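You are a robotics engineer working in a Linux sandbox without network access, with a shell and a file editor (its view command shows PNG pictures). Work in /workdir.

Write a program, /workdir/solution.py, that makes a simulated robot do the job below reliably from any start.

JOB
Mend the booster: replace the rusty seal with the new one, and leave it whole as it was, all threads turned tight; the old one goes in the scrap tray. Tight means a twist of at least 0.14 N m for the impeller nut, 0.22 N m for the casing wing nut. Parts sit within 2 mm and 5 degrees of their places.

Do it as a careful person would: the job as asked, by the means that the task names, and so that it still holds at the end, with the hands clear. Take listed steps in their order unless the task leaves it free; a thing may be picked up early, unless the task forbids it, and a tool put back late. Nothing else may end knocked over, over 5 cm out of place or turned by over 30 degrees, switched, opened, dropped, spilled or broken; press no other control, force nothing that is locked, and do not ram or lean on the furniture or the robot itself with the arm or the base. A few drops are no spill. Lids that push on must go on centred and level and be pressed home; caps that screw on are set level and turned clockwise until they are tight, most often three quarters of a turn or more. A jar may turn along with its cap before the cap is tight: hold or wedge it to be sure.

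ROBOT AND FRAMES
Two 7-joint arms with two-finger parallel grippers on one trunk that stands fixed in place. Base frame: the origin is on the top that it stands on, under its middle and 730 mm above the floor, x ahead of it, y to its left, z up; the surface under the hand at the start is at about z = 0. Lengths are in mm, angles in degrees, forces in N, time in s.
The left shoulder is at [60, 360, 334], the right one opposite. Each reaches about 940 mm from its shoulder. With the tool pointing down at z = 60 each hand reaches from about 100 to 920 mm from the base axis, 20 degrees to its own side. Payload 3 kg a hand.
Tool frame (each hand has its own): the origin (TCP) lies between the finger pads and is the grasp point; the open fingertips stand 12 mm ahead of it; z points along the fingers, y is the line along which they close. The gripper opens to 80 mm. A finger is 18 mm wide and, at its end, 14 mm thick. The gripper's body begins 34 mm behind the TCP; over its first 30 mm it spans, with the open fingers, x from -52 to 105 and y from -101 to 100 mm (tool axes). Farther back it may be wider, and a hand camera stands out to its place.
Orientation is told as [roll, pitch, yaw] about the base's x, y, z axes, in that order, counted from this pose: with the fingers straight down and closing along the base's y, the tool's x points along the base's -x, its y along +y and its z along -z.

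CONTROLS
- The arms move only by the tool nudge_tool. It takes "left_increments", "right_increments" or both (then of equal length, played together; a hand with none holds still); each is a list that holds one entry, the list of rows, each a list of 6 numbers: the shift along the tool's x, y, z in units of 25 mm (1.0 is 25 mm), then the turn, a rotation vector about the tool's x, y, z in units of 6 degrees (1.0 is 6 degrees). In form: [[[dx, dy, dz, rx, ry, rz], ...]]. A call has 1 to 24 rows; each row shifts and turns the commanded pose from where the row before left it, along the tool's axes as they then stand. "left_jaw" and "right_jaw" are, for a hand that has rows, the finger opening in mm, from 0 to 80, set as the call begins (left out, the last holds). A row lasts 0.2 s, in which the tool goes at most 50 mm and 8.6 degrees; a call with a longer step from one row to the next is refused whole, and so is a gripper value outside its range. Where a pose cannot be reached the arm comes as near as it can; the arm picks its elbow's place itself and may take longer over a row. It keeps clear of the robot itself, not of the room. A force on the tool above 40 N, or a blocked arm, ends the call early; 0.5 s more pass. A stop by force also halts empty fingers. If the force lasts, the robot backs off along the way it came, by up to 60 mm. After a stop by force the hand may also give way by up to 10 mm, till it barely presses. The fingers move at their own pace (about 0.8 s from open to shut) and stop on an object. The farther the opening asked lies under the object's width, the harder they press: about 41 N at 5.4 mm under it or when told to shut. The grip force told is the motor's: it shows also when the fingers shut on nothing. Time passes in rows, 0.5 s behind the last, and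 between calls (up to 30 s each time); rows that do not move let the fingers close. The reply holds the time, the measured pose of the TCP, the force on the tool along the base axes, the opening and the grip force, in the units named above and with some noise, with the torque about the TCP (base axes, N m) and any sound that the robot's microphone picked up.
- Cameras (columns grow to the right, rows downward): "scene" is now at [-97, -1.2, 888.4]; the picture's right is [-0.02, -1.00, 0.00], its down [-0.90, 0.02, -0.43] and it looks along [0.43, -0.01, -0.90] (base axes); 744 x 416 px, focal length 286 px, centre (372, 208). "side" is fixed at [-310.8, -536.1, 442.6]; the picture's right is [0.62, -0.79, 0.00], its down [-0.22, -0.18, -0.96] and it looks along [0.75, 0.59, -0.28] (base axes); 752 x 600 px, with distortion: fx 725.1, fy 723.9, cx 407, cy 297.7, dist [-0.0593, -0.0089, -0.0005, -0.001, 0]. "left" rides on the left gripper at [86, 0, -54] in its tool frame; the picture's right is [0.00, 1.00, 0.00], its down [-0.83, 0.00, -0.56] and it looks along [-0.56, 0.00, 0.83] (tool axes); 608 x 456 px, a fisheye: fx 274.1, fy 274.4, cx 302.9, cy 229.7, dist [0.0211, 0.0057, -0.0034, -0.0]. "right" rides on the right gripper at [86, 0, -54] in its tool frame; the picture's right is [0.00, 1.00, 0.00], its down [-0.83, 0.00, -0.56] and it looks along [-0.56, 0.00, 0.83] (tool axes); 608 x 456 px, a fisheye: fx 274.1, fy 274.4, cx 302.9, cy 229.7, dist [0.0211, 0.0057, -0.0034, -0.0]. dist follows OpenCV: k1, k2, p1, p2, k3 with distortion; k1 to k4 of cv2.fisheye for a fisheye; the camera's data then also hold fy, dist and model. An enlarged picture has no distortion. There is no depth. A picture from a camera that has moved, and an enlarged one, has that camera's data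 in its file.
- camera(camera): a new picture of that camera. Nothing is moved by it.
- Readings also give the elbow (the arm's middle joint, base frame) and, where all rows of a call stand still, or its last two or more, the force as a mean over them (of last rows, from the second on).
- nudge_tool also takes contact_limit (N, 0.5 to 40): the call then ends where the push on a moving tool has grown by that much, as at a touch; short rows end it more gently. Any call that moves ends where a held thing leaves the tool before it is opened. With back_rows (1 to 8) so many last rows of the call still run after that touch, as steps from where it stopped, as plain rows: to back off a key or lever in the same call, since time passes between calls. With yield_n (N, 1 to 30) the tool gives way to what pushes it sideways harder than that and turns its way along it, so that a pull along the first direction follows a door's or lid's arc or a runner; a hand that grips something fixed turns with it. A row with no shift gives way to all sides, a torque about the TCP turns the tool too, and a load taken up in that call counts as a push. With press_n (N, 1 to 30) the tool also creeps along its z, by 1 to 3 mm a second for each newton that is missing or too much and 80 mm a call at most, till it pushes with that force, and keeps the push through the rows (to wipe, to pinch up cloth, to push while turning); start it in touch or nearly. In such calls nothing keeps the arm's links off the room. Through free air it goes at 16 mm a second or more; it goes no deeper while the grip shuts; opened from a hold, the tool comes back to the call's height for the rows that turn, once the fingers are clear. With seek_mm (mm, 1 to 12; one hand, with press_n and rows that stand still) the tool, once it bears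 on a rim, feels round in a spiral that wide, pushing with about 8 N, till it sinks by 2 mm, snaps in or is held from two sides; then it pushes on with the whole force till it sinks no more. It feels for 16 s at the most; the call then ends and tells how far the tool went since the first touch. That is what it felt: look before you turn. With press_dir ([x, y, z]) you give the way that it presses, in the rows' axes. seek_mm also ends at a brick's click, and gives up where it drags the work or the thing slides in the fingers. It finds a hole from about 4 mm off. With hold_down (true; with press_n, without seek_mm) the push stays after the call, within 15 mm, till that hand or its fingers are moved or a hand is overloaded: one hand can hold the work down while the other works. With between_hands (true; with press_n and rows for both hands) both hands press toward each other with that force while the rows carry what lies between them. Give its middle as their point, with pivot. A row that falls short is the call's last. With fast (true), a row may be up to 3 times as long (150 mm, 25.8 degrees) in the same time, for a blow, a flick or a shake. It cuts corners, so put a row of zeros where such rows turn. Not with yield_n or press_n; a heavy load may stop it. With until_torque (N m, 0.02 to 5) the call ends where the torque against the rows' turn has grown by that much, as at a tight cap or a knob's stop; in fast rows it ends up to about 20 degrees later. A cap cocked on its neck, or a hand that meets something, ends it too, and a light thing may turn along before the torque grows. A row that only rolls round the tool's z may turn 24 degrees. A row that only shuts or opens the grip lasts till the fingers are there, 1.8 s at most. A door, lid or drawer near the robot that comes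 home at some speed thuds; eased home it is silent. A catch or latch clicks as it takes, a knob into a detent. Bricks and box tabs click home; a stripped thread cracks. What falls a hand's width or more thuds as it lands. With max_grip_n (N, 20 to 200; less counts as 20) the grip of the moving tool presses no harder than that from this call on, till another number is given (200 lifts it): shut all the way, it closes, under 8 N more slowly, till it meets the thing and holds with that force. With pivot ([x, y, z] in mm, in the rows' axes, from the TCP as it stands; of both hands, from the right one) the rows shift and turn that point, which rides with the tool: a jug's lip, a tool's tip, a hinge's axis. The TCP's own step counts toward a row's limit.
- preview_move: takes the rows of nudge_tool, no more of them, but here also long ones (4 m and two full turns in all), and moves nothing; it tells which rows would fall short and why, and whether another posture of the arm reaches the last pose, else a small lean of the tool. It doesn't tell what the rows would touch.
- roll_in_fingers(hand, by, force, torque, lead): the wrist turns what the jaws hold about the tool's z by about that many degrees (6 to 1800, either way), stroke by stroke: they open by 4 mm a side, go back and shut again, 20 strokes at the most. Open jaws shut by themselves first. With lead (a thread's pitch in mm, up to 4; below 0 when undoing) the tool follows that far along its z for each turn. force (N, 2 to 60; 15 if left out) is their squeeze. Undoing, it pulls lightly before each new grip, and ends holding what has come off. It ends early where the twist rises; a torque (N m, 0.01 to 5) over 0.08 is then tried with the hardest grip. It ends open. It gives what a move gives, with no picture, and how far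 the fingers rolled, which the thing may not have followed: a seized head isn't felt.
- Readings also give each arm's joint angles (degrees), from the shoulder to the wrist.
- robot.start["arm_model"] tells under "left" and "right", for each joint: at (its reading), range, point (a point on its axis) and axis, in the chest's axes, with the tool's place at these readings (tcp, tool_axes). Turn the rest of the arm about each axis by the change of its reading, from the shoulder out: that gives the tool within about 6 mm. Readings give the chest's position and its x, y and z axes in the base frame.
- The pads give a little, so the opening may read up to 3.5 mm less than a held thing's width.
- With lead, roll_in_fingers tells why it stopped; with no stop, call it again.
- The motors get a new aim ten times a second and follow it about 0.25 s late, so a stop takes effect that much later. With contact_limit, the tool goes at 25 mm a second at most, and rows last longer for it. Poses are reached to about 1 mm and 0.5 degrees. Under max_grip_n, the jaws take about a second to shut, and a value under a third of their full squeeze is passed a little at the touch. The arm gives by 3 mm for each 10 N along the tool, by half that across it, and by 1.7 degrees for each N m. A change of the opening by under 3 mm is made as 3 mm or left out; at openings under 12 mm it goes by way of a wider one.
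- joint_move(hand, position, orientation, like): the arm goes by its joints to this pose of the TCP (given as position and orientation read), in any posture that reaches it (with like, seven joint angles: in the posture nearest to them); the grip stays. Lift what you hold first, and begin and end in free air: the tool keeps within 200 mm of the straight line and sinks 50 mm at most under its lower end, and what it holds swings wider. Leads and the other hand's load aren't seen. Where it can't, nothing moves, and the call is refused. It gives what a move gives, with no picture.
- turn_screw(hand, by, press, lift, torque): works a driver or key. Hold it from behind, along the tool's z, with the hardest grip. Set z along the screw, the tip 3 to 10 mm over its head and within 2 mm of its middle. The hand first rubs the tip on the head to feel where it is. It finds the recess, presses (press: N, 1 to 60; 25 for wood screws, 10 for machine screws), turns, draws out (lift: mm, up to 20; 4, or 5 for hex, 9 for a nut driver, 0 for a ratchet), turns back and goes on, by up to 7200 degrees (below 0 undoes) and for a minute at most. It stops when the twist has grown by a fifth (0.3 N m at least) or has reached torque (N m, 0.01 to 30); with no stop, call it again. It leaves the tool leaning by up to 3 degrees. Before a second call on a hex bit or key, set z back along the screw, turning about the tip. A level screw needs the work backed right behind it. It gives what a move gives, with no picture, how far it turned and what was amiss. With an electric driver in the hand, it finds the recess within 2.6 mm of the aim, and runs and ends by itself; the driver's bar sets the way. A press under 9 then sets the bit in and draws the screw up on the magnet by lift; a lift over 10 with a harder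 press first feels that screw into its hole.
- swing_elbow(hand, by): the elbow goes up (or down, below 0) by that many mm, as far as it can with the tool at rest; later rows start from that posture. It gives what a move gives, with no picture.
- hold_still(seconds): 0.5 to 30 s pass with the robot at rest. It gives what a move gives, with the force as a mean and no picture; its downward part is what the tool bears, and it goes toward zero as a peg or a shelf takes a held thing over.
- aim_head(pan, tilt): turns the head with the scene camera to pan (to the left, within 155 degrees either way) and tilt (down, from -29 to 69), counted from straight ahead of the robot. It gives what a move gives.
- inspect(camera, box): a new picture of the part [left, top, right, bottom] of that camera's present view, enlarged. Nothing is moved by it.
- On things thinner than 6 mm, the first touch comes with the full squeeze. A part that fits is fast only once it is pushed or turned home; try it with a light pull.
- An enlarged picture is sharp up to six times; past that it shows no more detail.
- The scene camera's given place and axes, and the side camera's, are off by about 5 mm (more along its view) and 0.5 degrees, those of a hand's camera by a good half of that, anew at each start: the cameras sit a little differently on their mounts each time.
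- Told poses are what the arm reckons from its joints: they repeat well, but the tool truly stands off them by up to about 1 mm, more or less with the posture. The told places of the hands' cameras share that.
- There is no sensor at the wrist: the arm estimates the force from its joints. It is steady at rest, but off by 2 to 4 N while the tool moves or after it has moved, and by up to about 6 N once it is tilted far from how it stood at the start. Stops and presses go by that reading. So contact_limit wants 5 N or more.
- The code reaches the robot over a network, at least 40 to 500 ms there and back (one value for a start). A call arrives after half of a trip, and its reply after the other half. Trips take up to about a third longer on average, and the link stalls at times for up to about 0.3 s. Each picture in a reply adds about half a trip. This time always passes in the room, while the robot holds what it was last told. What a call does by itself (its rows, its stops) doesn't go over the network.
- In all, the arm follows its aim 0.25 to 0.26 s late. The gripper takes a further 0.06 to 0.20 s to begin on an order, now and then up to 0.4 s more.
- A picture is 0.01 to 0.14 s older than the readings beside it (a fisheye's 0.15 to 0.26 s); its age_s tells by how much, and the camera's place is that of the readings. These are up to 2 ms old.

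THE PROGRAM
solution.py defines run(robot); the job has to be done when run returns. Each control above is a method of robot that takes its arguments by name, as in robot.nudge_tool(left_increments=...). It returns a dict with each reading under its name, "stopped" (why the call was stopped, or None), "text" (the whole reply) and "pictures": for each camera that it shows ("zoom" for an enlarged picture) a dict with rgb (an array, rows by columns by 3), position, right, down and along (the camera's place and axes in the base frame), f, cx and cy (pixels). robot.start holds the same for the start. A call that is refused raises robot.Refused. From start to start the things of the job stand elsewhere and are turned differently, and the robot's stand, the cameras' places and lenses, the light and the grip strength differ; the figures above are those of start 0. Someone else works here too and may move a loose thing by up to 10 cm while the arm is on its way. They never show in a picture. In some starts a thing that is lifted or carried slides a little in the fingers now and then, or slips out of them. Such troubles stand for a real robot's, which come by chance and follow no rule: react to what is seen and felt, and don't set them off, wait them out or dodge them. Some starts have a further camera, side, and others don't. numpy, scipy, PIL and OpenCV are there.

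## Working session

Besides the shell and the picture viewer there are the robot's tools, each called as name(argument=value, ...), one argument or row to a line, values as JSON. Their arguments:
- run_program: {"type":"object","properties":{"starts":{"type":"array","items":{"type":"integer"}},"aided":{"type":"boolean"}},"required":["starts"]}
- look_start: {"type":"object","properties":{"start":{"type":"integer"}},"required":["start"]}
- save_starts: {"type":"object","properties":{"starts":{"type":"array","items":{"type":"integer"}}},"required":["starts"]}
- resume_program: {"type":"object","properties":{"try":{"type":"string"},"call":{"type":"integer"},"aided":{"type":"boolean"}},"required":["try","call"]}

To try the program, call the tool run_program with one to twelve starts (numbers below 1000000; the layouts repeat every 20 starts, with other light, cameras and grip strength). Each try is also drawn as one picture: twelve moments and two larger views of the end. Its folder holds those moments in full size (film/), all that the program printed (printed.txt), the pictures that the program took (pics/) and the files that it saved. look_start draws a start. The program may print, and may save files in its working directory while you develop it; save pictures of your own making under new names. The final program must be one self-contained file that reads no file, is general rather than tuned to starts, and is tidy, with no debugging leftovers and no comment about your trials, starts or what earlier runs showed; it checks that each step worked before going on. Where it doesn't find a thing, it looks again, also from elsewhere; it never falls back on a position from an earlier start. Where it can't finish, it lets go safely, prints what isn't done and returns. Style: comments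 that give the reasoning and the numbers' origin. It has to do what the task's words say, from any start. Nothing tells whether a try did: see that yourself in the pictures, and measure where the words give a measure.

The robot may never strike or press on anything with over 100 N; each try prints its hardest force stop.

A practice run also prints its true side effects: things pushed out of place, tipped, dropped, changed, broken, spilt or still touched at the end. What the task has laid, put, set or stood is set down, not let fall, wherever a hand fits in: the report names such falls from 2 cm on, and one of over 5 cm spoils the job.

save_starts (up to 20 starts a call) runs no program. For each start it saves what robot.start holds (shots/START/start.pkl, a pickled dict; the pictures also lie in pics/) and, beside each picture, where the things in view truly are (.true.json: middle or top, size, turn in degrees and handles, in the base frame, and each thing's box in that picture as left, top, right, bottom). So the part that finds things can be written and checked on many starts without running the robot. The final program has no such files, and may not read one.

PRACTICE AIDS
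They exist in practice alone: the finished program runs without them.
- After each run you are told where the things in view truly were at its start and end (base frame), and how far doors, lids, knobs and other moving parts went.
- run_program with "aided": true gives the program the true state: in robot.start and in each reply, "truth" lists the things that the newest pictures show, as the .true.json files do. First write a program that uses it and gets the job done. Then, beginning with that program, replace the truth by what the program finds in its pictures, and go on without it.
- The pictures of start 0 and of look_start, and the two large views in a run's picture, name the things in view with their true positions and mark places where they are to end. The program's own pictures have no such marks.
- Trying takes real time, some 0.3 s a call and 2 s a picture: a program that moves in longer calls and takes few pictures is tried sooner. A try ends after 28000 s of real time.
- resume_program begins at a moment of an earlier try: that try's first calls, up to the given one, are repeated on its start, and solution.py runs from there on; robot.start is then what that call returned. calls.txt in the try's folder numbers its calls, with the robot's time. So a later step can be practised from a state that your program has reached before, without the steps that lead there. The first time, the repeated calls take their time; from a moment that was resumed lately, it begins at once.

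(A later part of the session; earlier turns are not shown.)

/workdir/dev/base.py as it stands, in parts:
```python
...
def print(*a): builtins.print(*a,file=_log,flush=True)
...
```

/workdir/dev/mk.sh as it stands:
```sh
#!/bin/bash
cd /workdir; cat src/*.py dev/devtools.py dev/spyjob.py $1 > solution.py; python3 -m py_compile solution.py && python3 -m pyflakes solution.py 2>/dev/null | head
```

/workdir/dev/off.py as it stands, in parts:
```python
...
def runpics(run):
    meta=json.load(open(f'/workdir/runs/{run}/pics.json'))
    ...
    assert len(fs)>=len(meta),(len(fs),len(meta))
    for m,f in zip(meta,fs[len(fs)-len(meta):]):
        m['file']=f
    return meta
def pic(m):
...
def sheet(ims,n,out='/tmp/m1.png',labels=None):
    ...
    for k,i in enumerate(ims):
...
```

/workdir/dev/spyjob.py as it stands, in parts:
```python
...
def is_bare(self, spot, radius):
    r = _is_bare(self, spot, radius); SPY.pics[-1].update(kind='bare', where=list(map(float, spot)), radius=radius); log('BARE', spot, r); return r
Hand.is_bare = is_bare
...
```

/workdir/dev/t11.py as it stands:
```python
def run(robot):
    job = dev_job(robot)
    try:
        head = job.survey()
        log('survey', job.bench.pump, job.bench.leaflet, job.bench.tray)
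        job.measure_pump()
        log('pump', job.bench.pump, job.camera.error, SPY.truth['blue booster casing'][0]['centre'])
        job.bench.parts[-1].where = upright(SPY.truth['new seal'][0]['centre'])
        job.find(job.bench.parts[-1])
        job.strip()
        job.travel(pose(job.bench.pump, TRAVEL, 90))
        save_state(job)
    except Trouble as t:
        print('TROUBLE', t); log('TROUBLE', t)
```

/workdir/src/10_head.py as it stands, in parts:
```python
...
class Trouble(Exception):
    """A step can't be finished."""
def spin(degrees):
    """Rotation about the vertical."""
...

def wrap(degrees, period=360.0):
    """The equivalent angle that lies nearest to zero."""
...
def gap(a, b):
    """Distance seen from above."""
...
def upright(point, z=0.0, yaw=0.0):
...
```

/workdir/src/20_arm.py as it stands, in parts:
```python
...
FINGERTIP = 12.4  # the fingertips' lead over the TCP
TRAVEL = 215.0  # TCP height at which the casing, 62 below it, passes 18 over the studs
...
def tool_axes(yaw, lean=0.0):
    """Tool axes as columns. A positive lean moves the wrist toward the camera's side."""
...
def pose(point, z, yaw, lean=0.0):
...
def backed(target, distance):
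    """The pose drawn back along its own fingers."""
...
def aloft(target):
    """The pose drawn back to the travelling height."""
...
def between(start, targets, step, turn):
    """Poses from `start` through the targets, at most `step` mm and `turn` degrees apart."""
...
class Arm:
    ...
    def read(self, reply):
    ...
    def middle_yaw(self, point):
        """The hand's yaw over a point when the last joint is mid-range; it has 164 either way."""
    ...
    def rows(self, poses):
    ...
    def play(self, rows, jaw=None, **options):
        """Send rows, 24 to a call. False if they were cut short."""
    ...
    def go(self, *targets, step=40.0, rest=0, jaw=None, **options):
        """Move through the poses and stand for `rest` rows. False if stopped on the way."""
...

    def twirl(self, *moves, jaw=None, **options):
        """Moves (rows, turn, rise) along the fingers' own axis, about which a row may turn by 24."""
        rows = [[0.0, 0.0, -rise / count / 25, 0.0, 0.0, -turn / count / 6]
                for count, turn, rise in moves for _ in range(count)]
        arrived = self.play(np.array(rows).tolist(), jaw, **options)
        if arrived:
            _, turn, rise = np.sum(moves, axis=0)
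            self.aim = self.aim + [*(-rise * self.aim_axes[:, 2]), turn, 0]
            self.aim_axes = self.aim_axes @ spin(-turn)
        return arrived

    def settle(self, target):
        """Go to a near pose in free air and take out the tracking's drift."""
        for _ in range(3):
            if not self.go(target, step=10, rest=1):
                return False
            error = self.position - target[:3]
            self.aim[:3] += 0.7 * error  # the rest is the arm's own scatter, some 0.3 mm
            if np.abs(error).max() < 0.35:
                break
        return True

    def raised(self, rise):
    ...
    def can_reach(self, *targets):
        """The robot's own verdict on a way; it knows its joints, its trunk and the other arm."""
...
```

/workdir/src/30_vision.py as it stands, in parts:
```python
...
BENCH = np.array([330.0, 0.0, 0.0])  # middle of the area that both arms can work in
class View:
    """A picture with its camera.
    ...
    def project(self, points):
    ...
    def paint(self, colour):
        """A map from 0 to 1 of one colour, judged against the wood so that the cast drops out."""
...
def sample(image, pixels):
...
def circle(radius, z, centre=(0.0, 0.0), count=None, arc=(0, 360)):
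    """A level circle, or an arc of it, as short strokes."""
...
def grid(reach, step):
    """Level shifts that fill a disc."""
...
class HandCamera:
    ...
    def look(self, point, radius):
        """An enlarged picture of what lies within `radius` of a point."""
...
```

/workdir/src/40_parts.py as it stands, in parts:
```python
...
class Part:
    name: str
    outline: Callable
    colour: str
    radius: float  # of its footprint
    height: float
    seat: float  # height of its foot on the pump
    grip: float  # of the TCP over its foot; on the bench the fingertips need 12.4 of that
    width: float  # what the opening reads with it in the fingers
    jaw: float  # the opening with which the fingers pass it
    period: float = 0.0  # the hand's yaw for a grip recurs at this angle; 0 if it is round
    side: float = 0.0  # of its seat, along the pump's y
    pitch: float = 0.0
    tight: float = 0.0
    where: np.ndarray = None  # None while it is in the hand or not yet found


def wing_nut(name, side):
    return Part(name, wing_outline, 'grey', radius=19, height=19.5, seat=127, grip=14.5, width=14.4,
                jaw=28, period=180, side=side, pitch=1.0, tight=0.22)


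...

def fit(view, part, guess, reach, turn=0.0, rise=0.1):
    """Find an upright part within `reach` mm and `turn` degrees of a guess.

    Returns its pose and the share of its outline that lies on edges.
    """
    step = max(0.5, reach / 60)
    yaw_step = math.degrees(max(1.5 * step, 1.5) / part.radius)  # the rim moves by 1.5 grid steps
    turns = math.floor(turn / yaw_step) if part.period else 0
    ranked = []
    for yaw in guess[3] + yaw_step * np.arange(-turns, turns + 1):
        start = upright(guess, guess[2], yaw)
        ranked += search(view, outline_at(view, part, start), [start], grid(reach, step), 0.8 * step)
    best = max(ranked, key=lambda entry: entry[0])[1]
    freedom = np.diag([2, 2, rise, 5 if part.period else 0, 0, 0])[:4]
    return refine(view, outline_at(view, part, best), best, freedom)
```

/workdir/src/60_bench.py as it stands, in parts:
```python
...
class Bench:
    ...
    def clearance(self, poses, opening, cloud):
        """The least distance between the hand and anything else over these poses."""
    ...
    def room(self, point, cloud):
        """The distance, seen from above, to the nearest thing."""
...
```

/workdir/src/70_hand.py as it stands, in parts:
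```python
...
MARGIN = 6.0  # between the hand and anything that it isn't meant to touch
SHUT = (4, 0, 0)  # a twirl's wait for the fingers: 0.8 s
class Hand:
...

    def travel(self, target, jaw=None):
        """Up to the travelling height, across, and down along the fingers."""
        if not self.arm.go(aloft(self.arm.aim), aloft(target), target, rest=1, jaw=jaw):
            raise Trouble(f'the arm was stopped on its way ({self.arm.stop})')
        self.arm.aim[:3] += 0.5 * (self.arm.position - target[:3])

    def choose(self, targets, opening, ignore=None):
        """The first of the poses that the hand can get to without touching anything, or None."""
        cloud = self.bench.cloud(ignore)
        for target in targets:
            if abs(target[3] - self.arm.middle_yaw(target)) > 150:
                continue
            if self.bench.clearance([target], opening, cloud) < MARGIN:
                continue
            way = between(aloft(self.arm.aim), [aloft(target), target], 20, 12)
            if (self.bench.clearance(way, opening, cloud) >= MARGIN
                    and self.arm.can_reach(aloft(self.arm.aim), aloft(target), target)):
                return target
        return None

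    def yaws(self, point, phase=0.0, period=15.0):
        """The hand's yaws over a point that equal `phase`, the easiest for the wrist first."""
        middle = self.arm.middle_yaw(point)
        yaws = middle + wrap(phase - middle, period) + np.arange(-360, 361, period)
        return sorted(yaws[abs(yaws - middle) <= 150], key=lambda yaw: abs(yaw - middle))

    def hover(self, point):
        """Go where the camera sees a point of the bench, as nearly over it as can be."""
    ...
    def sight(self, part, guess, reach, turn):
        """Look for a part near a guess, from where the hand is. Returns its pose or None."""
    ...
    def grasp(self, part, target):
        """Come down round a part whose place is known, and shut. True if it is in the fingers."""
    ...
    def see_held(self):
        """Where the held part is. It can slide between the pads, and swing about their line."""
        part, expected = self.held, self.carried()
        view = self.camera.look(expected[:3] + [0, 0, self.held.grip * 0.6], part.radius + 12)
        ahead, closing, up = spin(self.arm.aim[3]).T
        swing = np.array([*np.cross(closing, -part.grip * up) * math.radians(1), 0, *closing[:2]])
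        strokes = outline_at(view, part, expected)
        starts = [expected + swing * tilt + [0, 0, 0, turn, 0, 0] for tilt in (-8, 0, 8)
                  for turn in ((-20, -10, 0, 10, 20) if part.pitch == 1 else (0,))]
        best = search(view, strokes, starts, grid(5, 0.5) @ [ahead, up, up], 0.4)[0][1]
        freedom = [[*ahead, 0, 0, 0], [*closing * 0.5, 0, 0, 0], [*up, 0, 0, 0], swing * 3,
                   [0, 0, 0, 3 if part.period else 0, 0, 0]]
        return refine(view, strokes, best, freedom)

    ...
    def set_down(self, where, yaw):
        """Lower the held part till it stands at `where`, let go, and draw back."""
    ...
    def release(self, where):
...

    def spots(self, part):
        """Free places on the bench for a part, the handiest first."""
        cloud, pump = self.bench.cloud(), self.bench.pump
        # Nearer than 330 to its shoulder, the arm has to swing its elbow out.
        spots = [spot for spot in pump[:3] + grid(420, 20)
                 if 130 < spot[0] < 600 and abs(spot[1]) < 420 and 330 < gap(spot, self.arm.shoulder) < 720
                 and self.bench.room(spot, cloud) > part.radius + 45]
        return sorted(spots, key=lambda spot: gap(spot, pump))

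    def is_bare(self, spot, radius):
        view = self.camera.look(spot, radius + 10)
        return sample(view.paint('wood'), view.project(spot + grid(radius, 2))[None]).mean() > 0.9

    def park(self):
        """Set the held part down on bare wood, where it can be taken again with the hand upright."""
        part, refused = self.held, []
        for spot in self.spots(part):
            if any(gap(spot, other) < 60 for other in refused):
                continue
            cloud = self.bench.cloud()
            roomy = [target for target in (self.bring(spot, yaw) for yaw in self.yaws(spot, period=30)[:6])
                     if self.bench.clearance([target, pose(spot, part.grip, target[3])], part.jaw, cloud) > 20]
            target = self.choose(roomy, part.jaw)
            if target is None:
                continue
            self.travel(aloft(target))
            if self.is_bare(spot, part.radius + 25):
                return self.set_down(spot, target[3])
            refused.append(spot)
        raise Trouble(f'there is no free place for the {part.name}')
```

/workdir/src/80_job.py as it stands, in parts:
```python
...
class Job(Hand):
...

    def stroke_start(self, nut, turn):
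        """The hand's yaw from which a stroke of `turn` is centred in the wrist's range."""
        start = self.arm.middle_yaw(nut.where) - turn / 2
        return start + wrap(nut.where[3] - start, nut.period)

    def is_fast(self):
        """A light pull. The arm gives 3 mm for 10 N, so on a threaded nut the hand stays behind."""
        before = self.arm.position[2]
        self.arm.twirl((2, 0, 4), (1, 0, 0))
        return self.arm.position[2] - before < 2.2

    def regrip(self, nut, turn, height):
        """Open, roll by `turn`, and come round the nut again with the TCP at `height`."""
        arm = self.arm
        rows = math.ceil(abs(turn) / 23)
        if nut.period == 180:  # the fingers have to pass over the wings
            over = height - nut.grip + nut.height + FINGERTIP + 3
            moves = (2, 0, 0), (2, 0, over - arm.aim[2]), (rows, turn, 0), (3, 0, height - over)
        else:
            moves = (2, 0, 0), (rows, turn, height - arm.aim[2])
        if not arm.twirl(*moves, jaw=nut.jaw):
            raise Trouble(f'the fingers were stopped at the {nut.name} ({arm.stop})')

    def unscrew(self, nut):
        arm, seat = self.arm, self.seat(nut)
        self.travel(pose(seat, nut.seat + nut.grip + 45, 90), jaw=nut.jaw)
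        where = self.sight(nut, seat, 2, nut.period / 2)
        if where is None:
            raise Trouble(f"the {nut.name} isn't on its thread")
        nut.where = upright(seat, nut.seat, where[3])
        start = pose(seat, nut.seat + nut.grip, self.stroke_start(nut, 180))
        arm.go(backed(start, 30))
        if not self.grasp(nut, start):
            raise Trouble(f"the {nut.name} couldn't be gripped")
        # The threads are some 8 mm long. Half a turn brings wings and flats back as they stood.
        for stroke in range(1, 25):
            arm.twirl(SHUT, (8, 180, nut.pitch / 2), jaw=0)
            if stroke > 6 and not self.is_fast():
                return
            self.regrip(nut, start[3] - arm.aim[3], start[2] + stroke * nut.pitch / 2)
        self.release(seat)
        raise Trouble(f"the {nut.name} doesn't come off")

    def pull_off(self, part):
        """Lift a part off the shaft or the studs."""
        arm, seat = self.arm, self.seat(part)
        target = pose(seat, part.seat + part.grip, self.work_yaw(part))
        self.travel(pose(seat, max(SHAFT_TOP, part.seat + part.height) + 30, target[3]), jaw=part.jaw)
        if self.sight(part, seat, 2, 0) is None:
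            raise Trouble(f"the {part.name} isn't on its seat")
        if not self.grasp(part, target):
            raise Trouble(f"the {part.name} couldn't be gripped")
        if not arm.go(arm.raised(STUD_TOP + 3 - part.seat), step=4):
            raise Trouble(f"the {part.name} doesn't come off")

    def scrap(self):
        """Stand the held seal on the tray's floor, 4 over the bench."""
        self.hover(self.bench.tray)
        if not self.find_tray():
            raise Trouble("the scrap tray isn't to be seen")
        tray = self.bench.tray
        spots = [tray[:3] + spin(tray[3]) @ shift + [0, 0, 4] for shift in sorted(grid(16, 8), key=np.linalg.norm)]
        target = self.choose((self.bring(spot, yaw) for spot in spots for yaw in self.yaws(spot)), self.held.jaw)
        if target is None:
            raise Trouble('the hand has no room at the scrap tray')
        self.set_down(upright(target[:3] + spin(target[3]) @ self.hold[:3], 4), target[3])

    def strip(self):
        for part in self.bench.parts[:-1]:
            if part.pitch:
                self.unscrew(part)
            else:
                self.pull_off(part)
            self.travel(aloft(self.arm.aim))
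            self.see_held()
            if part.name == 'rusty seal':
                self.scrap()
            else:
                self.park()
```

```bash
cd /workdir && for s in 9 0; do grep -h "FIT\|CHEAT\|pump\|stopped" runs/011_start$s/log.txt | cut -c1-200; done; grep -B22 -A3 "FIT held left" runs/011_start9/log.txt | cut -c1-200 | tail -14;  grep -A14 "FIT held left" runs/011_start9/log.txt | cut -c1-250 | tail -12
```

```text
pump [254.99  40.26   0.    -0.06   0.     0.  ] [ 1.11  1.88 -4.06 -0.01 -0.08  0.27] [244.0, 40.0, 116.0]
FIT fit15 new seal [253.31 170.7    0.53   0.     0.     0.  ] share 0.88 guess [0.3 0.7 0.5 0.  0.  0. ] true [ 253.  170.    0. -162.    0.    0.]
FIT fit2 left wing nut [254.87  98.46 126.96  89.81   0.     0.  ] share 0.88 guess [-0.2  0.2 -0.  89.9  0.   0. ] true [255.  98. 127. -90.   0.   0.]
FIT held left wing nut [254.97  98.22 200.57 259.57  -0.28   0.  ] share 0.55 guess [ 0.3  0.3 -3.5 -9.8 -0.3  0. ] true [255.  98. 200.  64.   0.   0.]
  #69 t184 nudge r 10 contact_limit=6 [174.5, 200.6, 18.1] [-0.1, 0.2, 150.0] F [-0.1, -0.5, 3.3] Mz 0.12 op 14.4 q7 -38.8 stopped in row 6 (right hand): the force on the tool changed by as much as wa
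FIT fit2 right wing nut [254.91 -17.48 126.88  89.63   0.     0.  ] share 0.86 guess [-0.   0.3 -0.1 89.7  0.   0. ] true [255. -18. 127. -90.   0.   0.]
FIT held right wing nut [255.37 -18.55 200.26 267.46  -0.81   0.01] share 0.76 guess [ 0.1 -0.7 -3.7 -2.1 -0.8  0. ] true [255. -18. 200.  87.   1.   0.]
  #118 t326 nudge r 10 contact_limit=6 [334.7, 200.7, 18.0] [0.3, 0.3, 89.8] F [0.4, 0.5, 2.4] Mz 0.12 op 14.4 q7 -28.4 stopped in row 6 (right hand): the force on the tool changed by as much as was a
FIT fit2 casing [254.91  40.15  81.7    0.05   0.     0.  ] share 0.72 guess [-0.1 -0.1 -0.3  0.1  0.   0. ] true [255.3  40.   82.    0.    0.    0. ]
FIT held casing [254.96  40.29 152.53  -0.06   0.     0.34] share 0.69 guess [-0.1  0.1 -0.5 -0.   0.   0.3] true [255.3  40.  153.    0.    0.    0. ]
pump [305.3   40.32   0.    -0.18   0.     0.  ] [ 1.51 -0.76  4.86 -0.56  0.36  0.29] [294.0, 40.0, 116.0]
FIT fit15 new seal [329.79 146.88   2.15   0.     0.     0.  ] share 0.87 guess [0.8 0.9 2.1 0.  0.  0. ] true [329. 146.   0. -34.   0.   0.]
FIT fit2 left wing nut [305.08  98.67 126.86  89.61   0.     0.  ] share 0.88 guess [-0.4  0.3 -0.1 89.8  0.   0. ] true [305.  98. 127. -90.   0.   0.]
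FIT held left wing nut [305.64  97.66 200.46 266.16  -1.13   0.01] share 0.81 guess [ 0.  -0.6 -3.8 -3.6 -1.1  0. ] true [305.  98. 201.  87.   0.   0.]
  #70 t185 nudge r 10 contact_limit=6 [165.2, -19.2, 17.6] [0.0, -0.2, 29.8] F [0.0, -0.4, 1.4] Mz 0.03 op 14.5 q7 -8.4 stopped in row 6 (right hand): the force on the tool changed by as much as was a
FIT fit2 right wing nut [305.1  -17.41 126.93 -90.24   0.     0.  ] share 0.89 guess [ -0.    0.3  -0.1 -90.1   0.    0. ] true [305. -18. 127. -90.   0.   0.]
FIT held right wing nut [305.67 -18.51 199.87  89.46  -1.54   0.01] share 0.79 guess [-0.  -1.1 -4.5 -0.1 -1.5  0. ] true [305. -18. 200.  90.   0.   0.]
  #121 t344 nudge r 10 contact_limit=6 [245.8, 200.5, 18.1] [0.0, -0.3, 90.3] F [1.0, -0.1, 3.7] Mz 0.03 op 14.6 q7 -47.8 stopped in row 6 (right hand): the force on the tool changed by as much as was
FIT fit2 casing [305.15  40.39  81.85   0.12   0.     0.  ] share 0.66 guess [-0.2  0.1 -0.1  0.3  0.   0. ] true [305.3  40.   82.    0.    0.    0. ]
FIT held casing [304.57  40.31 152.74  -0.23   0.     0.02] share 0.71 guess [-0.2 -0.3 -0.6  0.   0.   0. ] true [304.3  40.  153.    0.    0.    0. ]
  #54 t148 nudge r 12 jaw=0.0 [255.1, 98.1, 149.9] [0.1, 0.0, -90.3] F [0.2, 1.0, 0.8] Mz 0.09 op 14.4 q7 -164.6  
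  #55 t150 nudge r 3  [255.1, 98.1, 150.0] [0.0, 0.0, -90.4] F [1.1, 4.7, -10.5] Mz 0.06 op 14.4 q7 -164.6  
  #56 t154 nudge r 15 jaw=28.0 [254.9, 98.2, 151.3] [0.1, 0.2, 89.9] F [0.2, 0.9, 1.8] Mz 0.14 op 28.1 q7 -7.4  
  #57 t159 nudge r 12 jaw=0.0 [255.0, 98.2, 151.9] [0.2, 0.0, -90.3] F [-0.7, -0.6, 3.9] Mz 0.1 op 14.1 q7 -164.4  
  #58 t160 nudge r 3  [255.0, 98.2, 152.0] [0.2, 0.0, -90.3] F [-0.1, 2.9, -7.5] Mz 0.1 op 14.1 q7 -164.3  
  #59 t165 nudge r 15 jaw=28.0 [254.0, 98.4, 150.6] [0.2, 0.0, 89.7] F [0.4, 1.4, 1.5] Mz 0.17 op 28.1 q7 -7.0  
  #60 t168 nudge r 12 jaw=0.0 [254.8, 98.0, 152.1] [0.1, -0.2, -90.3] F [-0.5, 0.9, 0.3] Mz 0.03 op 14.4 q7 -163.9  
  #61 t170 nudge r 3  [254.9, 97.7, 155.3] [0.1, -0.2, -90.5] F [-0.4, 1.4, -0.5] Mz -0.04 op 14.4 q7 -164.0  
  #62 t171 nudge r 3  [254.7, 97.6, 218.6] [0.1, -0.2, -90.5] F [1.3, 0.7, 0.1] Mz -0.02 op 14.4 q7 -167.4  
  #63 inspect right
FIT held left wing nut [254.97  98.22 200.57 259.57  -0.28   0.  ] share 0.55 guess [ 0.3  0.3 -3.5 -9.8 -0.3  0. ] true [255.  98. 200.  64.   0.   0.]
  #64 preview every row is in reach
  #65 t177 nudge r 17  [175.3, 201.1, 217.7] [-0.1, 0.2, 149.9] F [0.9, -1.3, 0.3] Mz 0.09 op 14.4 q7 -52.4  
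  #66 inspect right
  #66 inspect right
BARE [174.99 200.26   0.  ] True
  #67 t180 nudge r 7  [174.7, 200.2, 40.5] [-0.1, 0.2, 150.0] F [-0.1, 0.2, 1.2] Mz 0.02 op 14.4 q7 -40.1  
  #68 t182 nudge r 7 contact_limit=8 [174.2, 200.7, 20.9] [-0.1, 0.2, 150.0] F [-0.4, 0.1, 2.4] Mz 0.11 op 14.1 q7 -38.9  
  #69 t184 nudge r 10 contact_limit=6 [174.5, 200.6, 18.1] [-0.1, 0.2, 150.0] F [-0.1, -0.5, 3.3] Mz 0.12 op 14.4 q7 -38.8 stopped in row 6 (right hand): the force on the tool changed by as much as was asked; the commanded pose now lies on the row's 
  #70 t185 nudge r 1 jaw=28.0 [174.5, 200.6, 18.1] [-0.1, 0.2, 150.0] F [0.1, -0.3, 2.9] Mz 0.17 op 28.1 q7 -38.8  
  #71 t187 nudge r 3  [174.6, 200.5, 48.1] [-0.1, 0.2, 150.0] F [0.2, 0.3, -0.5] Mz 0.04 op 28.1 q7 -40.6  
  #72 t191 nudge r 16 jaw=28.0 [255.1, -17.2, 186.7] [0.3, 0.2, 89.8] F [-0.4, 1.0, 0.6] Mz 0.11 op 28.1 q7 -49.9  
  #73 inspect right
FIT fit2 right wing nut [254.91 -17.48 126.88  89.63   0.     0.  ] share 0.86 guess [-0.   0.3 -0.1 89.7  0.   0. ] true [255. -18. 127. -90.   0.   0.]
  #74 t192 nudge r 1  [255.3, -18.1, 171.8] [0.3, 0.2, 89.4] F [0.6, 0.4, 1.6] Mz 0.08 op 28.1 q7 -48.1  
  #75 t194 nudge r 2  [254.9, -17.5, 161.6] [0.3, 0.2, 89.4] F [0.5, -0.1, 1.2] Mz 0.16 op 28.1 q7 -46.7  
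```

```bash
cd /workdir && sed -i 's/(rep\[.stopped.\] or ..)\[:130\]/(rep["stopped"] or "")[14:].replace("the force on the tool changed by as much as was asked","TOUCH").replace("the commanded pose","cmd").replace(" (right hand)","")[:150]/' dev/devtools.py && python3 - <<'E'
import re
def sub(f,a,b):
    s=open(f).read();assert s.count(a)==1,(f,a,s.count(a));open(f,'w').write(s.replace(a,b))
J='/workdir/src/80_job.py';H='/workdir/src/70_hand.py';P='/workdir/src/40_parts.py';A='/workdir/src/20_arm.py'
s=open(J).read()
a=s.index('    def stroke_start');b=s.index('    def pull_off')
s=s[:a]+'''    def is_fast(self):
        """A light pull. The arm gives some 2 mm for 10 N, so on a threaded nut the hand stays behind."""
        before = self.arm.position[2]
        self.arm.twirl((2, 0, 3.5), (1, 0, 0))
        return self.arm.position[2] - before < 2.2

    def regrip(self, nut, target):
        """Open, roll the hand to the target's yaw, and come round the nut again."""
        arm = self.arm
        turn, rise = target[3] - arm.aim[3], target[2] - arm.aim[2]
        over = nut.height + FINGERTIP + 4 - nut.grip if nut.period == 180 else 0  # to pass the wings
        shift = arm.rows([pose(target, arm.aim[2], arm.aim[3])])
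        arm.aim[:2], arm.aim_axes = target[:2], tool_axes(arm.aim[3])
        if not arm.twirl((1, 0, 0), (2, 0, rise + over), (math.ceil(abs(turn) / 23), turn, 0), (3, 0, -over),
                         jaw=nut.jaw, lead_in=shift):
            raise Trouble(f'the fingers were stopped at the {nut.name} ({arm.stop})')
        arm.trim(0.6)

    def unscrew(self, nut):
        arm, seat = self.arm, self.seat(nut)
        self.travel(pose(seat, nut.seat + nut.grip + 45, 90), jaw=nut.jaw)
        where = self.sight(nut, seat, 2, nut.period / 2)
        if where is None:
            raise Trouble(f"the {nut.name} isn't on its thread")
        nut.where = upright(seat, nut.seat, where[3])
        # Half a turn brings wings and flats back as they stood. The first stroke is as long as it
        # takes for all the later ones to lie in the middle of the wrist's range.
        middle = arm.middle_yaw(seat)
        start = pose(seat, nut.seat + nut.grip, middle - 30 + wrap(where[3] - middle + 30, nut.period))
        arm.go(backed(start, 30))
        if not self.grasp(nut, start):
            raise Trouble(f"the {nut.name} couldn't be gripped")
        for stroke in range(1, 25):  # each thread has some six turns
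            turn = middle + 90 - arm.aim[3]
            arm.twirl(SHUT, (math.ceil(turn / 23), turn, nut.pitch * turn / 360), jaw=0)
            if stroke > 8 and not self.is_fast():
                return
            # The nut lags in the fingers, so it climbs by less than half a pitch for each stroke.
            self.regrip(nut, pose(seat, start[2] + 0.4 * nut.pitch * stroke, middle - 90))
        self.release(seat)
        raise Trouble(f"the {nut.name} doesn't come off")

'''+s[b:]
open(J,'w').write(s)
sub(A,'''    def twirl(self, *moves, jaw=None, **options):''','''    def twirl(self, *moves, jaw=None, lead_in=(), **options):''')
sub(A,'''        arrived = self.play(np.array(rows).tolist(), jaw, **options)''','''        arrived = self.play([*lead_in, *np.array(rows).tolist()], jaw, **options)''')
sub(A,'''            error = self.position - target[:3]
            self.aim[:3] += 0.7 * error  # the rest is the arm's own scatter, some 0.3 mm
            if np.abs(error).max() < 0.35:
                break
        return True
''','''            self.trim(0.7)
            if np.abs(self.position - target[:3]).max() < 0.4:
                break
        return True

    def trim(self, gain):
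        """In free air, put a share of the miss down to drift; the rest is the arm's scatter of 0.3 mm."""
        self.aim[:3] += gain * (self.position - self.aim[:3])
''')
sub(H,'''        self.arm.aim[:3] += 0.5 * (self.arm.position - target[:3])''','''        self.arm.trim(0.6)''')
sub(H,'''((-20, -10, 0, 10, 20) if part.pitch == 1 else (0,))''','''(range(-30, 31, 6) if part.pitch == 1 else (0,))''')
sub(H,'''        return sorted(spots, key=lambda spot: gap(spot, pump))''','''        handy = self.arm.shoulder + [360, 100]
        return sorted(spots, key=lambda spot: gap(spot, pump) + 1.5 * gap(spot, handy))''')
sub(H,'''            self.travel(aloft(target))
''','''            # The casing would hide the place under it, so the hand stops short with it.
            short = spin(target[3]) @ [110 if part.radius > 40 else 0, 0, 0]
            lookout = self.choose([aloft(target) + [*short, 0, 0]], part.jaw)
            if lookout is None:
                continue
            self.travel(lookout)
''')
sub(P,"def fit(view, part, guess, reach, turn=0.0, rise=0.1):","def fit(view, part, guess, reach, turn=0.0, rise=0.0):")
sub(P,"grip=14.5, width=14.4","grip=14, width=14.4")
E
dev/mk.sh dev/t11.py
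```

```text
(no output)
```

run_program(
  starts=[9,0,4,13],
  aided=true,
)

```text
start 9: the program ran to its end; ended at 346 s after 136 calls; force stops 0; side effects: sp casing is still touched; picture: runs/012_start9/film.png
truly, at the start (base frame, mm): new seal middle [253.0, 170.0, 8.0], turned -162.0 degrees; blue booster casing middle [244.0, 40.0, 116.0], turned -90.0 degrees; impeller nut middle [255.0, 40.0, 125.0], turned -90.0 degrees; casing wing nut middle [255.0, 98.0, 137.0], turned -90.0 degrees; casing wing nut middle [255.0, -18.0, 137.0], turned -90.0 degrees; scrap tray top [253.0, -102.0, 4.0], turned 93.0 degrees; booster pump leaflet middle [546.0, -22.0, 133.0], turned -89.0 degrees
truly, at the end (base frame, mm): new seal middle [253.0, 170.0, 8.0], turned -162.0 degrees; closed pump impeller middle [255.0, 40.0, 113.0], turned -90.0 degrees; blue booster casing middle [286.0, 365.0, 185.0], turned 30.0 degrees; impeller nut middle [255.0, 40.0, 125.0], turned -90.0 degrees; casing wing nut middle [374.0, -220.0, 10.0], turned 157.0 degrees; casing wing nut middle [415.0, -300.0, 10.0], turned -128.0 degrees; scrap tray top [253.0, -102.0, 4.0], turned 93.0 degrees
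TROUBLE there is no free place for the casing

start 0: the program ran to its end; ended at 364 s after 170 calls; force stops 0; side effects: sp casing is still touched; picture: runs/012_start0/film.png
truly, at the start (base frame, mm): new seal middle [329.0, 146.0, 8.0], turned -34.0 degrees; blue booster casing middle [294.0, 40.0, 116.0], turned -90.0 degrees; casing wing nut middle [305.0, 98.0, 137.0], turned -90.0 degrees; casing wing nut middle [305.0, -18.0, 137.0], turned -90.0 degrees; scrap tray top [281.0, -105.0, 4.0], turned 35.0 degrees; booster pump leaflet middle [537.0, 45.0, 133.0], turned -99.0 degrees
truly, at the end (base frame, mm): new seal middle [329.0, 146.0, 8.0], turned -34.0 degrees; blue booster casing middle [297.0, 365.0, 186.0], turned 30.0 degrees; casing wing nut middle [425.0, -259.0, 10.0], turned -120.0 degrees; casing wing nut middle [486.0, -320.0, 10.0], turned -119.0 degrees; scrap tray top [281.0, -105.0, 4.0], turned 35.0 degrees; booster pump leaflet middle [537.0, 45.0, 133.0], turned -99.0 degrees
TROUBLE there is no free place for the casing

start 4: the program ran to its end; ended at 321 s after 143 calls; force stops 0; side effects: sp casing is still touched; picture: runs/012_start4/film.png
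truly, at the start (base frame, mm): new seal middle [143.0, 265.0, 8.0], turned 28.0 degrees; blue booster casing middle [293.0, 40.0, 116.0], turned -90.0 degrees; casing wing nut middle [305.0, 98.0, 137.0], turned -90.0 degrees; casing wing nut middle [305.0, -18.0, 137.0], turned -90.0 degrees; scrap tray top [285.0, -160.0, 4.0], turned -90.0 degrees; booster pump leaflet middle [545.0, 5.0, 133.0], turned -95.0 degrees
truly, at the end (base frame, mm): new seal middle [143.0, 265.0, 8.0], turned 28.0 degrees; closed pump impeller middle [305.0, 40.0, 113.0], turned -90.0 degrees; blue booster casing middle [295.0, 385.0, 187.0], turned 30.0 degrees; impeller nut middle [305.0, 40.0, 125.0], turned -90.0 degrees; casing wing nut middle [385.0, -260.0, 10.0], turned -148.0 degrees; casing wing nut middle [465.0, -301.0, 10.0], turned -131.0 degrees; scrap tray top [285.0, -160.0, 4.0], turned -90.0 degrees
TROUBLE there is no free place for the casing

start 13: the program ran to its end; ended at 291 s after 138 calls; force stops 0; side effects: sp casing is still touched; picture: runs/012_start13/film.png
truly, at the start (base frame, mm): new seal middle [240.0, 118.0, 8.0], turned -117.0 degrees; blue booster casing middle [243.0, -10.0, 116.0], turned -90.0 degrees; impeller nut middle [255.0, -10.0, 125.0], turned -90.0 degrees; casing wing nut middle [255.0, 48.0, 137.0], turned -90.0 degrees; casing wing nut middle [255.0, -68.0, 137.0], turned -90.0 degrees; scrap tray top [279.0, -159.0, 4.0], turned 53.0 degrees; booster pump leaflet middle [528.0, -110.0, 133.0], turned -91.0 degrees
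truly, at the end (base frame, mm): new seal middle [240.0, 118.0, 8.0], turned -117.0 degrees; closed pump impeller middle [255.0, -10.0, 113.0], turned -90.0 degrees; blue booster casing middle [285.0, 375.0, 184.0], turned 30.0 degrees; impeller nut middle [255.0, -10.0, 125.0], turned -90.0 degrees; casing wing nut middle [395.0, -390.0, 10.0], turned -150.0 degrees; casing wing nut middle [356.0, 149.0, 10.0], turned -73.0 degrees; scrap tray top [279.0, -159.0, 4.0], turned 53.0 degrees
TROUBLE there is no free place for the casing
```

```bash
cd /workdir && grep -A28 "FIT held casing" runs/012_start13/log.txt | cut -c1-200; python3 - <<'E'
import sys;sys.path.insert(0,'/workdir/dev')
from off import *
ms=runpics('012_start13');wood=[m for m in ms if m.get('wood')][0]['wood'];err=[m for m in ms if m.get('error')][0]['error'];print(wood)
ims=[];lab=[]
for m in [m for m in ms if m.get('kind')=='bare'][:12]:
    v=View(pic(m),np.array(err),np.array(wood));pts=v.project(np.array(m['where'])+grid(m['radius'],6))
    im=v.rgb[:,:,::-1].astype(np.uint8).copy();w=sample(v.paint('wood'),pts[None])[0]
    for p,q in zip(pts,w): cv2.circle(im,(int(p[0]),int(p[1])),2,(0,255,0) if q>.7 else (0,0,255),-1)
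    ims.append(cv2.resize(im,(300,300)));lab.append('%.2f'%w.mean())
sheet(ims,6,labels=lab)
E
```

```text
FIT held casing [255.02 -11.24 152.8    0.23   0.    -0.29] share 0.69 guess [-0.1 -0.1 -0.4  0.1  0.  -0.3] true [254.3 -10.  153.    0.    0.    0. ]
  #126 preview every row is in reach
  #127 preview every row is in reach
  #128 preview every row is in reach
  #129 preview every row is in reach
  #130 preview every row is in reach
  #131 preview every row is in reach
  #132 preview every row is in reach
  #133 t290 nudge r 17  [280.4, 385.3, 213.4] [0.2, 0.1, 120.0] F [0.3, -0.6, -2.3] Mz -0.1 op 37.8 q7 -31.5  
  #134 inspect right
BARE [335.34 289.08   0.  ] False
  #135 preview every row is in reach
  #136 preview every row is in reach
  #137 preview every row is in reach
  #138 preview every row is in reach
TROUBLE there is no free place for the casing
[0.38799190521240234, 0.15301194787025452, 4.690065383911133]
```

View /tmp/m1.png

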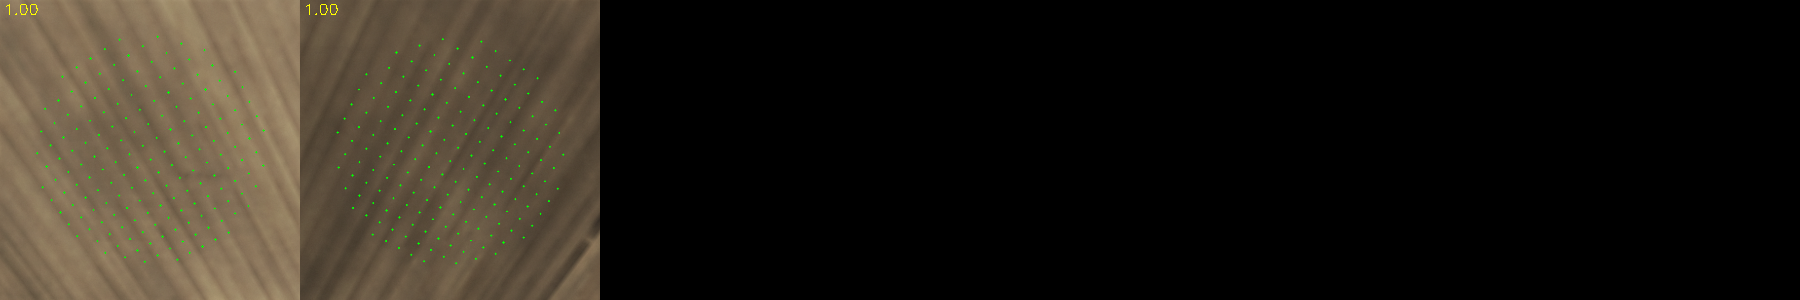

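```bash
cd /workdir && cat > dev/ed.py <<'E'
J='/workdir/src/80_job.py';H='/workdir/src/70_hand.py';P='/workdir/src/40_parts.py';A='/workdir/src/20_arm.py';V='/workdir/src/30_vision.py';B='/workdir/src/60_bench.py';C='/workdir/src/50_coarse.py'
def sub(f,a,b):
    s=open(f).read();assert s.count(a)==1,(f,a,s.count(a));open(f,'w').write(s.replace(a,b))
def cut(f,a,b,new):
    s=open(f).read();i=s.index(a);j=s.index(b,i) if b else len(s);open(f,'w').write(s[:i]+new+s[j:])
E
python3 - <<'E'
import sys;sys.path.insert(0,'/workdir/dev')
from ed import *
cut(H,'    def spots(self, part):',None,'''    def is_bare(self, spot, radius):
        """True if nothing over 4 mm wide lies there; the cracks between the planks are narrower."""
        view = self.camera.look(spot, radius + 10)
        x, y = np.meshgrid(*[np.arange(-radius, radius, 1.5)] * 2)
        wood = sample(view.paint('wood'), view.project(spot + np.dstack([x, y, 0 * x])))
        other = (wood < 0.5) & (np.hypot(x, y) < radius)
        return cv2.erode(other.astype(np.uint8), np.ones((3, 3), np.uint8)).sum() < 6

    def reserve(self, part):
        """Find a part a home: bare wood where the upright hand has room to spare."""
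        bench, cloud, refused = self.bench, self.bench.cloud(), []
        # Nearer than 330 to its shoulder, the arm has to swing its elbow out.
        spots = [spot for spot in BENCH + grid(520, 15)
                 if 130 < spot[0] < 620 and abs(spot[1]) < 440 and 330 < gap(spot, self.arm.shoulder) < 760
                 and bench.room(spot, cloud) > max(part.radius + 25, 58)]
        handy = self.arm.shoulder + [360, 100]
        for spot in sorted(spots, key=lambda spot: gap(spot, bench.pump) + 1.5 * gap(spot, handy)):
            if any(gap(spot, other) < 40 for other in refused):
                continue
            targets = (pose(spot, part.grip, yaw) for yaw in self.yaws(spot, period=20)[:9])
            home = self.choose(targets, part.jaw, margin=15, start=pose(bench.pump, TRAVEL, 90))
            if home is None:
                continue
            self.hover(spot)
            if self.is_bare(spot, part.radius + 15):
                part.home = home
                return
            refused.append(spot)
        raise Trouble(f'there is no free place for the {part.name}')

    def park(self):
        home = self.held.home
        self.set_down(upright(home), home[3])


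''')
cut(H,'    def choose(self','    def yaws','''    def choose(self, targets, opening, ignore=None, margin=MARGIN):
        """The first of the poses that the hand can get to without touching anything, or None."""
        cloud = self.bench.cloud(ignore)
        for target in targets:
            if self.bench.clearance([target], opening, cloud) < margin:
                continue
            way = self.way(target, opening, cloud)
            if way and self.arm.can_reach(*way):
                return target
        return None

    def way(self, target, opening, cloud):
        """Up, across and down along the fingers; by way of the pump, or higher, if need be."""
        start, end = aloft(self.arm.aim), aloft(target)
        over_pump = pose(self.bench.pump, TRAVEL, (start[3] + end[3]) / 2)
        higher = [pose(there, 300, *there[3:]) for there in (start, end)]  # over the leaflet
        for detour in ([], [over_pump], higher):
            way = [start, *detour, end, target]
            if gap(start, end) < 1 or self.bench.clearance(between(start, way, 20, 12), opening, cloud) > 0:
                return way
        return None

''')
sub(H,", margin=15, start=pose(bench.pump, TRAVEL, 90))",", margin=15)")
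cut(H,'    def travel(self','    def choose','''    def travel(self, target, jaw=None):
        arm = self.arm
        way = self.way(aloft(target), arm.opening, self.bench.cloud())
        if way is None:
            raise Trouble('the hand finds no free way')
        if not arm.go(*way, target, rest=1, jaw=jaw):
            raise Trouble(f'the arm was stopped on its way ({arm.stop})')
        arm.trim(0.6)

''')
sub(H,"            if gap(start, end) < 1 or self.bench","            if self.bench")
sub(P,"    where: np.ndarray = None  # None while it is in the hand or not yet found\n","    where: np.ndarray = None  # None while it is in the hand or not yet found\n    home: np.ndarray = None  # the hand's pose for setting it aside\n")
sub(J,'''        for part in self.bench.parts[:-1]:
            if part.pitch:
''','''        for part in self.bench.parts[:-1]:
            if part.name != 'rusty seal':
                self.reserve(part)
            if part.pitch:
''')
sub(J,"for yaw in self.yaws(spot)), self.held.jaw)","for yaw in self.yaws(spot)), self.held.jaw)")
E
sed -i "s/SPY.pics\[-1\].update(kind='bare', where=list(map(float, spot)), radius=radius);/SPY.pics[-1].update(kind='bare', where=list(map(float, spot)), radius=radius); json.dump(SPY.pics, open('pics.json', 'w'));/" dev/spyjob.py; dev/mk.sh dev/t11.py; grep -v "preview" runs/012_start13/log.txt | sed -n '38,75p' | cut -c1-150
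```

```text
  #34 t61 nudge r 12 jaw=0.0 [255.2, 47.5, 142.8] [0.2, 0.1, -160.5] F [0.0, -0.1, 0.3] Mz -0.02 op 14.7 q7 -128.0  
  #35 t65 nudge r 15 jaw=28.0 [254.9, 47.1, 142.5] [-0.1, 0.0, 19.4] F [-0.7, 0.3, 0.2] Mz 0.01 op 27.5 q7 50.8  
  #36 t68 nudge r 12 jaw=0.0 [255.5, 47.4, 143.0] [0.1, -0.1, -160.5] F [0.7, 1.4, 0.8] Mz -0.06 op 14.7 q7 -114.2  
  #37 t72 nudge r 15 jaw=28.0 [255.2, 47.5, 143.3] [0.0, -0.2, 19.4] F [0.0, 1.1, 0.7] Mz 0.06 op 27.5 q7 57.0  
  #38 t75 nudge r 12 jaw=0.0 [255.2, 47.6, 144.4] [0.2, 0.1, -160.7] F [-1.8, -0.6, -1.0] Mz -0.17 op 14.7 q7 -95.1  
  #39 t79 nudge r 15 jaw=28.0 [255.6, 46.8, 142.9] [0.1, 0.1, 19.4] F [0.1, 1.3, 0.9] Mz 0.02 op 27.5 q7 59.3  
  #40 t82 nudge r 12 jaw=0.0 [255.1, 47.5, 144.0] [0.1, 0.2, -160.8] F [-0.5, 5.5, 1.1] Mz -0.11 op 14.7 q7 -92.7  
  #41 t87 nudge r 15 jaw=28.0 [255.0, 47.2, 143.9] [0.0, 0.2, 19.3] F [-1.2, 0.3, 0.4] Mz 0.04 op 27.8 q7 59.4  
  #42 t90 nudge r 12 jaw=0.0 [255.4, 47.6, 144.9] [0.1, 0.2, -160.3] F [-2.0, 4.4, 0.0] Mz -0.1 op 14.7 q7 -93.2  
  #43 t94 nudge r 15 jaw=28.0 [255.7, 46.9, 143.9] [0.1, 0.2, 19.6] F [-1.8, 0.4, 0.2] Mz 0.05 op 27.5 q7 58.9  
  #44 t97 nudge r 12 jaw=0.0 [255.1, 47.5, 144.9] [0.2, 0.0, -160.8] F [-0.1, 5.6, 0.3] Mz 0.0 op 14.7 q7 -93.1  
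  #45 t102 nudge r 15 jaw=28.0 [255.1, 47.3, 144.6] [0.1, 0.1, 19.3] F [-0.5, -0.3, 1.6] Mz 0.01 op 27.8 q7 58.4  
  #46 t105 nudge r 12 jaw=0.0 [255.4, 47.6, 145.7] [0.3, 0.2, -160.7] F [-0.5, -0.7, 0.3] Mz 0.0 op 14.7 q7 -93.5  
  #47 t106 nudge r 3  [255.4, 47.6, 145.7] [0.3, 0.1, -160.8] F [0.2, 3.7, -12.0] Mz -0.01 op 14.7 q7 -93.4  
  #48 t110 nudge r 15 jaw=28.0 [255.3, 46.9, 145.3] [0.2, 0.1, 19.3] F [0.2, -0.7, 0.0] Mz 0.02 op 27.5 q7 57.5  
  #49 t113 nudge r 12 jaw=0.0 [255.6, 47.7, 146.5] [-0.1, 0.2, -160.3] F [2.5, 3.7, 0.5] Mz -0.01 op 14.7 q7 -94.3  
  #50 t114 nudge r 3  [255.6, 47.7, 146.5] [-0.1, 0.2, -160.1] F [3.0, 6.6, -8.4] Mz 0.0 op 14.7 q7 -94.5  
  #51 t119 nudge r 15 jaw=28.0 [254.8, 47.2, 145.8] [-0.1, 0.2, 19.5] F [-0.6, -0.5, 0.7] Mz 0.09 op 27.5 q7 56.9  
  #52 t122 nudge r 12 jaw=0.0 [255.7, 47.5, 146.6] [0.1, 0.1, -160.2] F [2.7, 4.4, 1.3] Mz -0.01 op 14.7 q7 -94.7  
  #53 t123 nudge r 3  [255.7, 47.5, 146.7] [0.0, 0.2, -160.2] F [3.6, 7.8, -7.6] Mz -0.03 op 14.7 q7 -94.6  
  #54 t127 nudge r 15 jaw=28.0 [255.1, 46.6, 145.7] [0.0, 0.2, 19.4] F [0.9, -0.8, 0.0] Mz 0.09 op 27.5 q7 56.1  
  #55 t130 nudge r 12 jaw=0.0 [256.0, 47.6, 146.6] [0.1, 0.0, -160.1] F [2.0, 5.0, 0.4] Mz -0.04 op 15.0 q7 -95.4  
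  #56 t132 nudge r 3  [256.0, 47.6, 146.6] [0.0, 0.0, -160.1] F [3.0, 8.5, -11.2] Mz -0.03 op 15.0 q7 -95.4  
  #57 t136 nudge r 15 jaw=28.0 [255.3, 47.0, 146.1] [0.0, -0.1, 19.4] F [1.2, 0.0, -0.7] Mz -0.08 op 27.8 q7 57.9  
  #58 t139 nudge r 12 jaw=0.0 [255.8, 47.3, 147.1] [0.2, 0.0, -160.6] F [-1.1, -0.1, -0.4] Mz 0.02 op 14.7 q7 -93.5  
  #59 t140 nudge r 3  [255.6, 47.2, 150.6] [0.1, 0.0, -160.8] F [-0.8, -0.8, -0.8] Mz -0.04 op 14.7 q7 -93.5  
  #60 t141 nudge r 3  [255.6, 47.3, 216.2] [0.2, 0.0, -160.9] F [0.8, 0.3, -0.2] Mz -0.12 op 14.7 q7 -97.1  
  #61 inspect right
FIT held left wing nut [253.85  46.76 201.12 168.96  -0.61   1.75] share 0.58 guess [ -2.   -0.6  -0.3 -30.2  -0.6   1.7] true [255.  48. 202. -10.   
  #64 t146 nudge r 20  [395.3, -391.5, 215.5] [0.3, -0.2, 59.7] F [0.1, -0.7, 0.2] Mz 0.05 op 14.7 q7 -23.8  
  #65 inspect right
BARE [ 395.34 -390.92    0.  ] True
  #66 t148 nudge r 7  [394.8, -390.6, 40.8] [0.1, 0.1, 59.8] F [-0.1, 0.3, -0.4] Mz -0.01 op 14.7 q7 -7.8  
  #67 t150 nudge r 7 contact_limit=8 [395.9, -390.7, 21.2] [0.1, 0.0, 59.8] F [-1.2, -0.8, 1.3] Mz 0.05 op 14.7 q7 -5.3  
  #68 t153 nudge r 10 contact_limit=6 [395.1, -390.6, 14.2] [0.1, 0.1, 59.8] F [-2.1, -1.0, 3.6] Mz 0.01 op 14.7 q7 -4.5  10: TOUCH; cmd now lies on t
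  #69 t154 nudge r 1 jaw=28.0 [395.1, -390.5, 14.3] [0.1, 0.0, 59.8] F [-1.2, -0.5, 1.5] Mz -0.01 op 27.8 q7 -4.5  
  #70 t155 nudge r 2  [395.6, -391.5, 44.4] [0.1, 0.1, 59.7] F [-0.1, -0.8, 0.5] Mz -0.03 op 27.8 q7 -8.4  
  #71 t158 nudge r 16 jaw=28.0 [253.4, -69.2, 185.8] [-0.1, -0.1, 90.2] F [-0.6, -0.2, 1.4] Mz 0.09 op 27.8 q7 -6.9  
```

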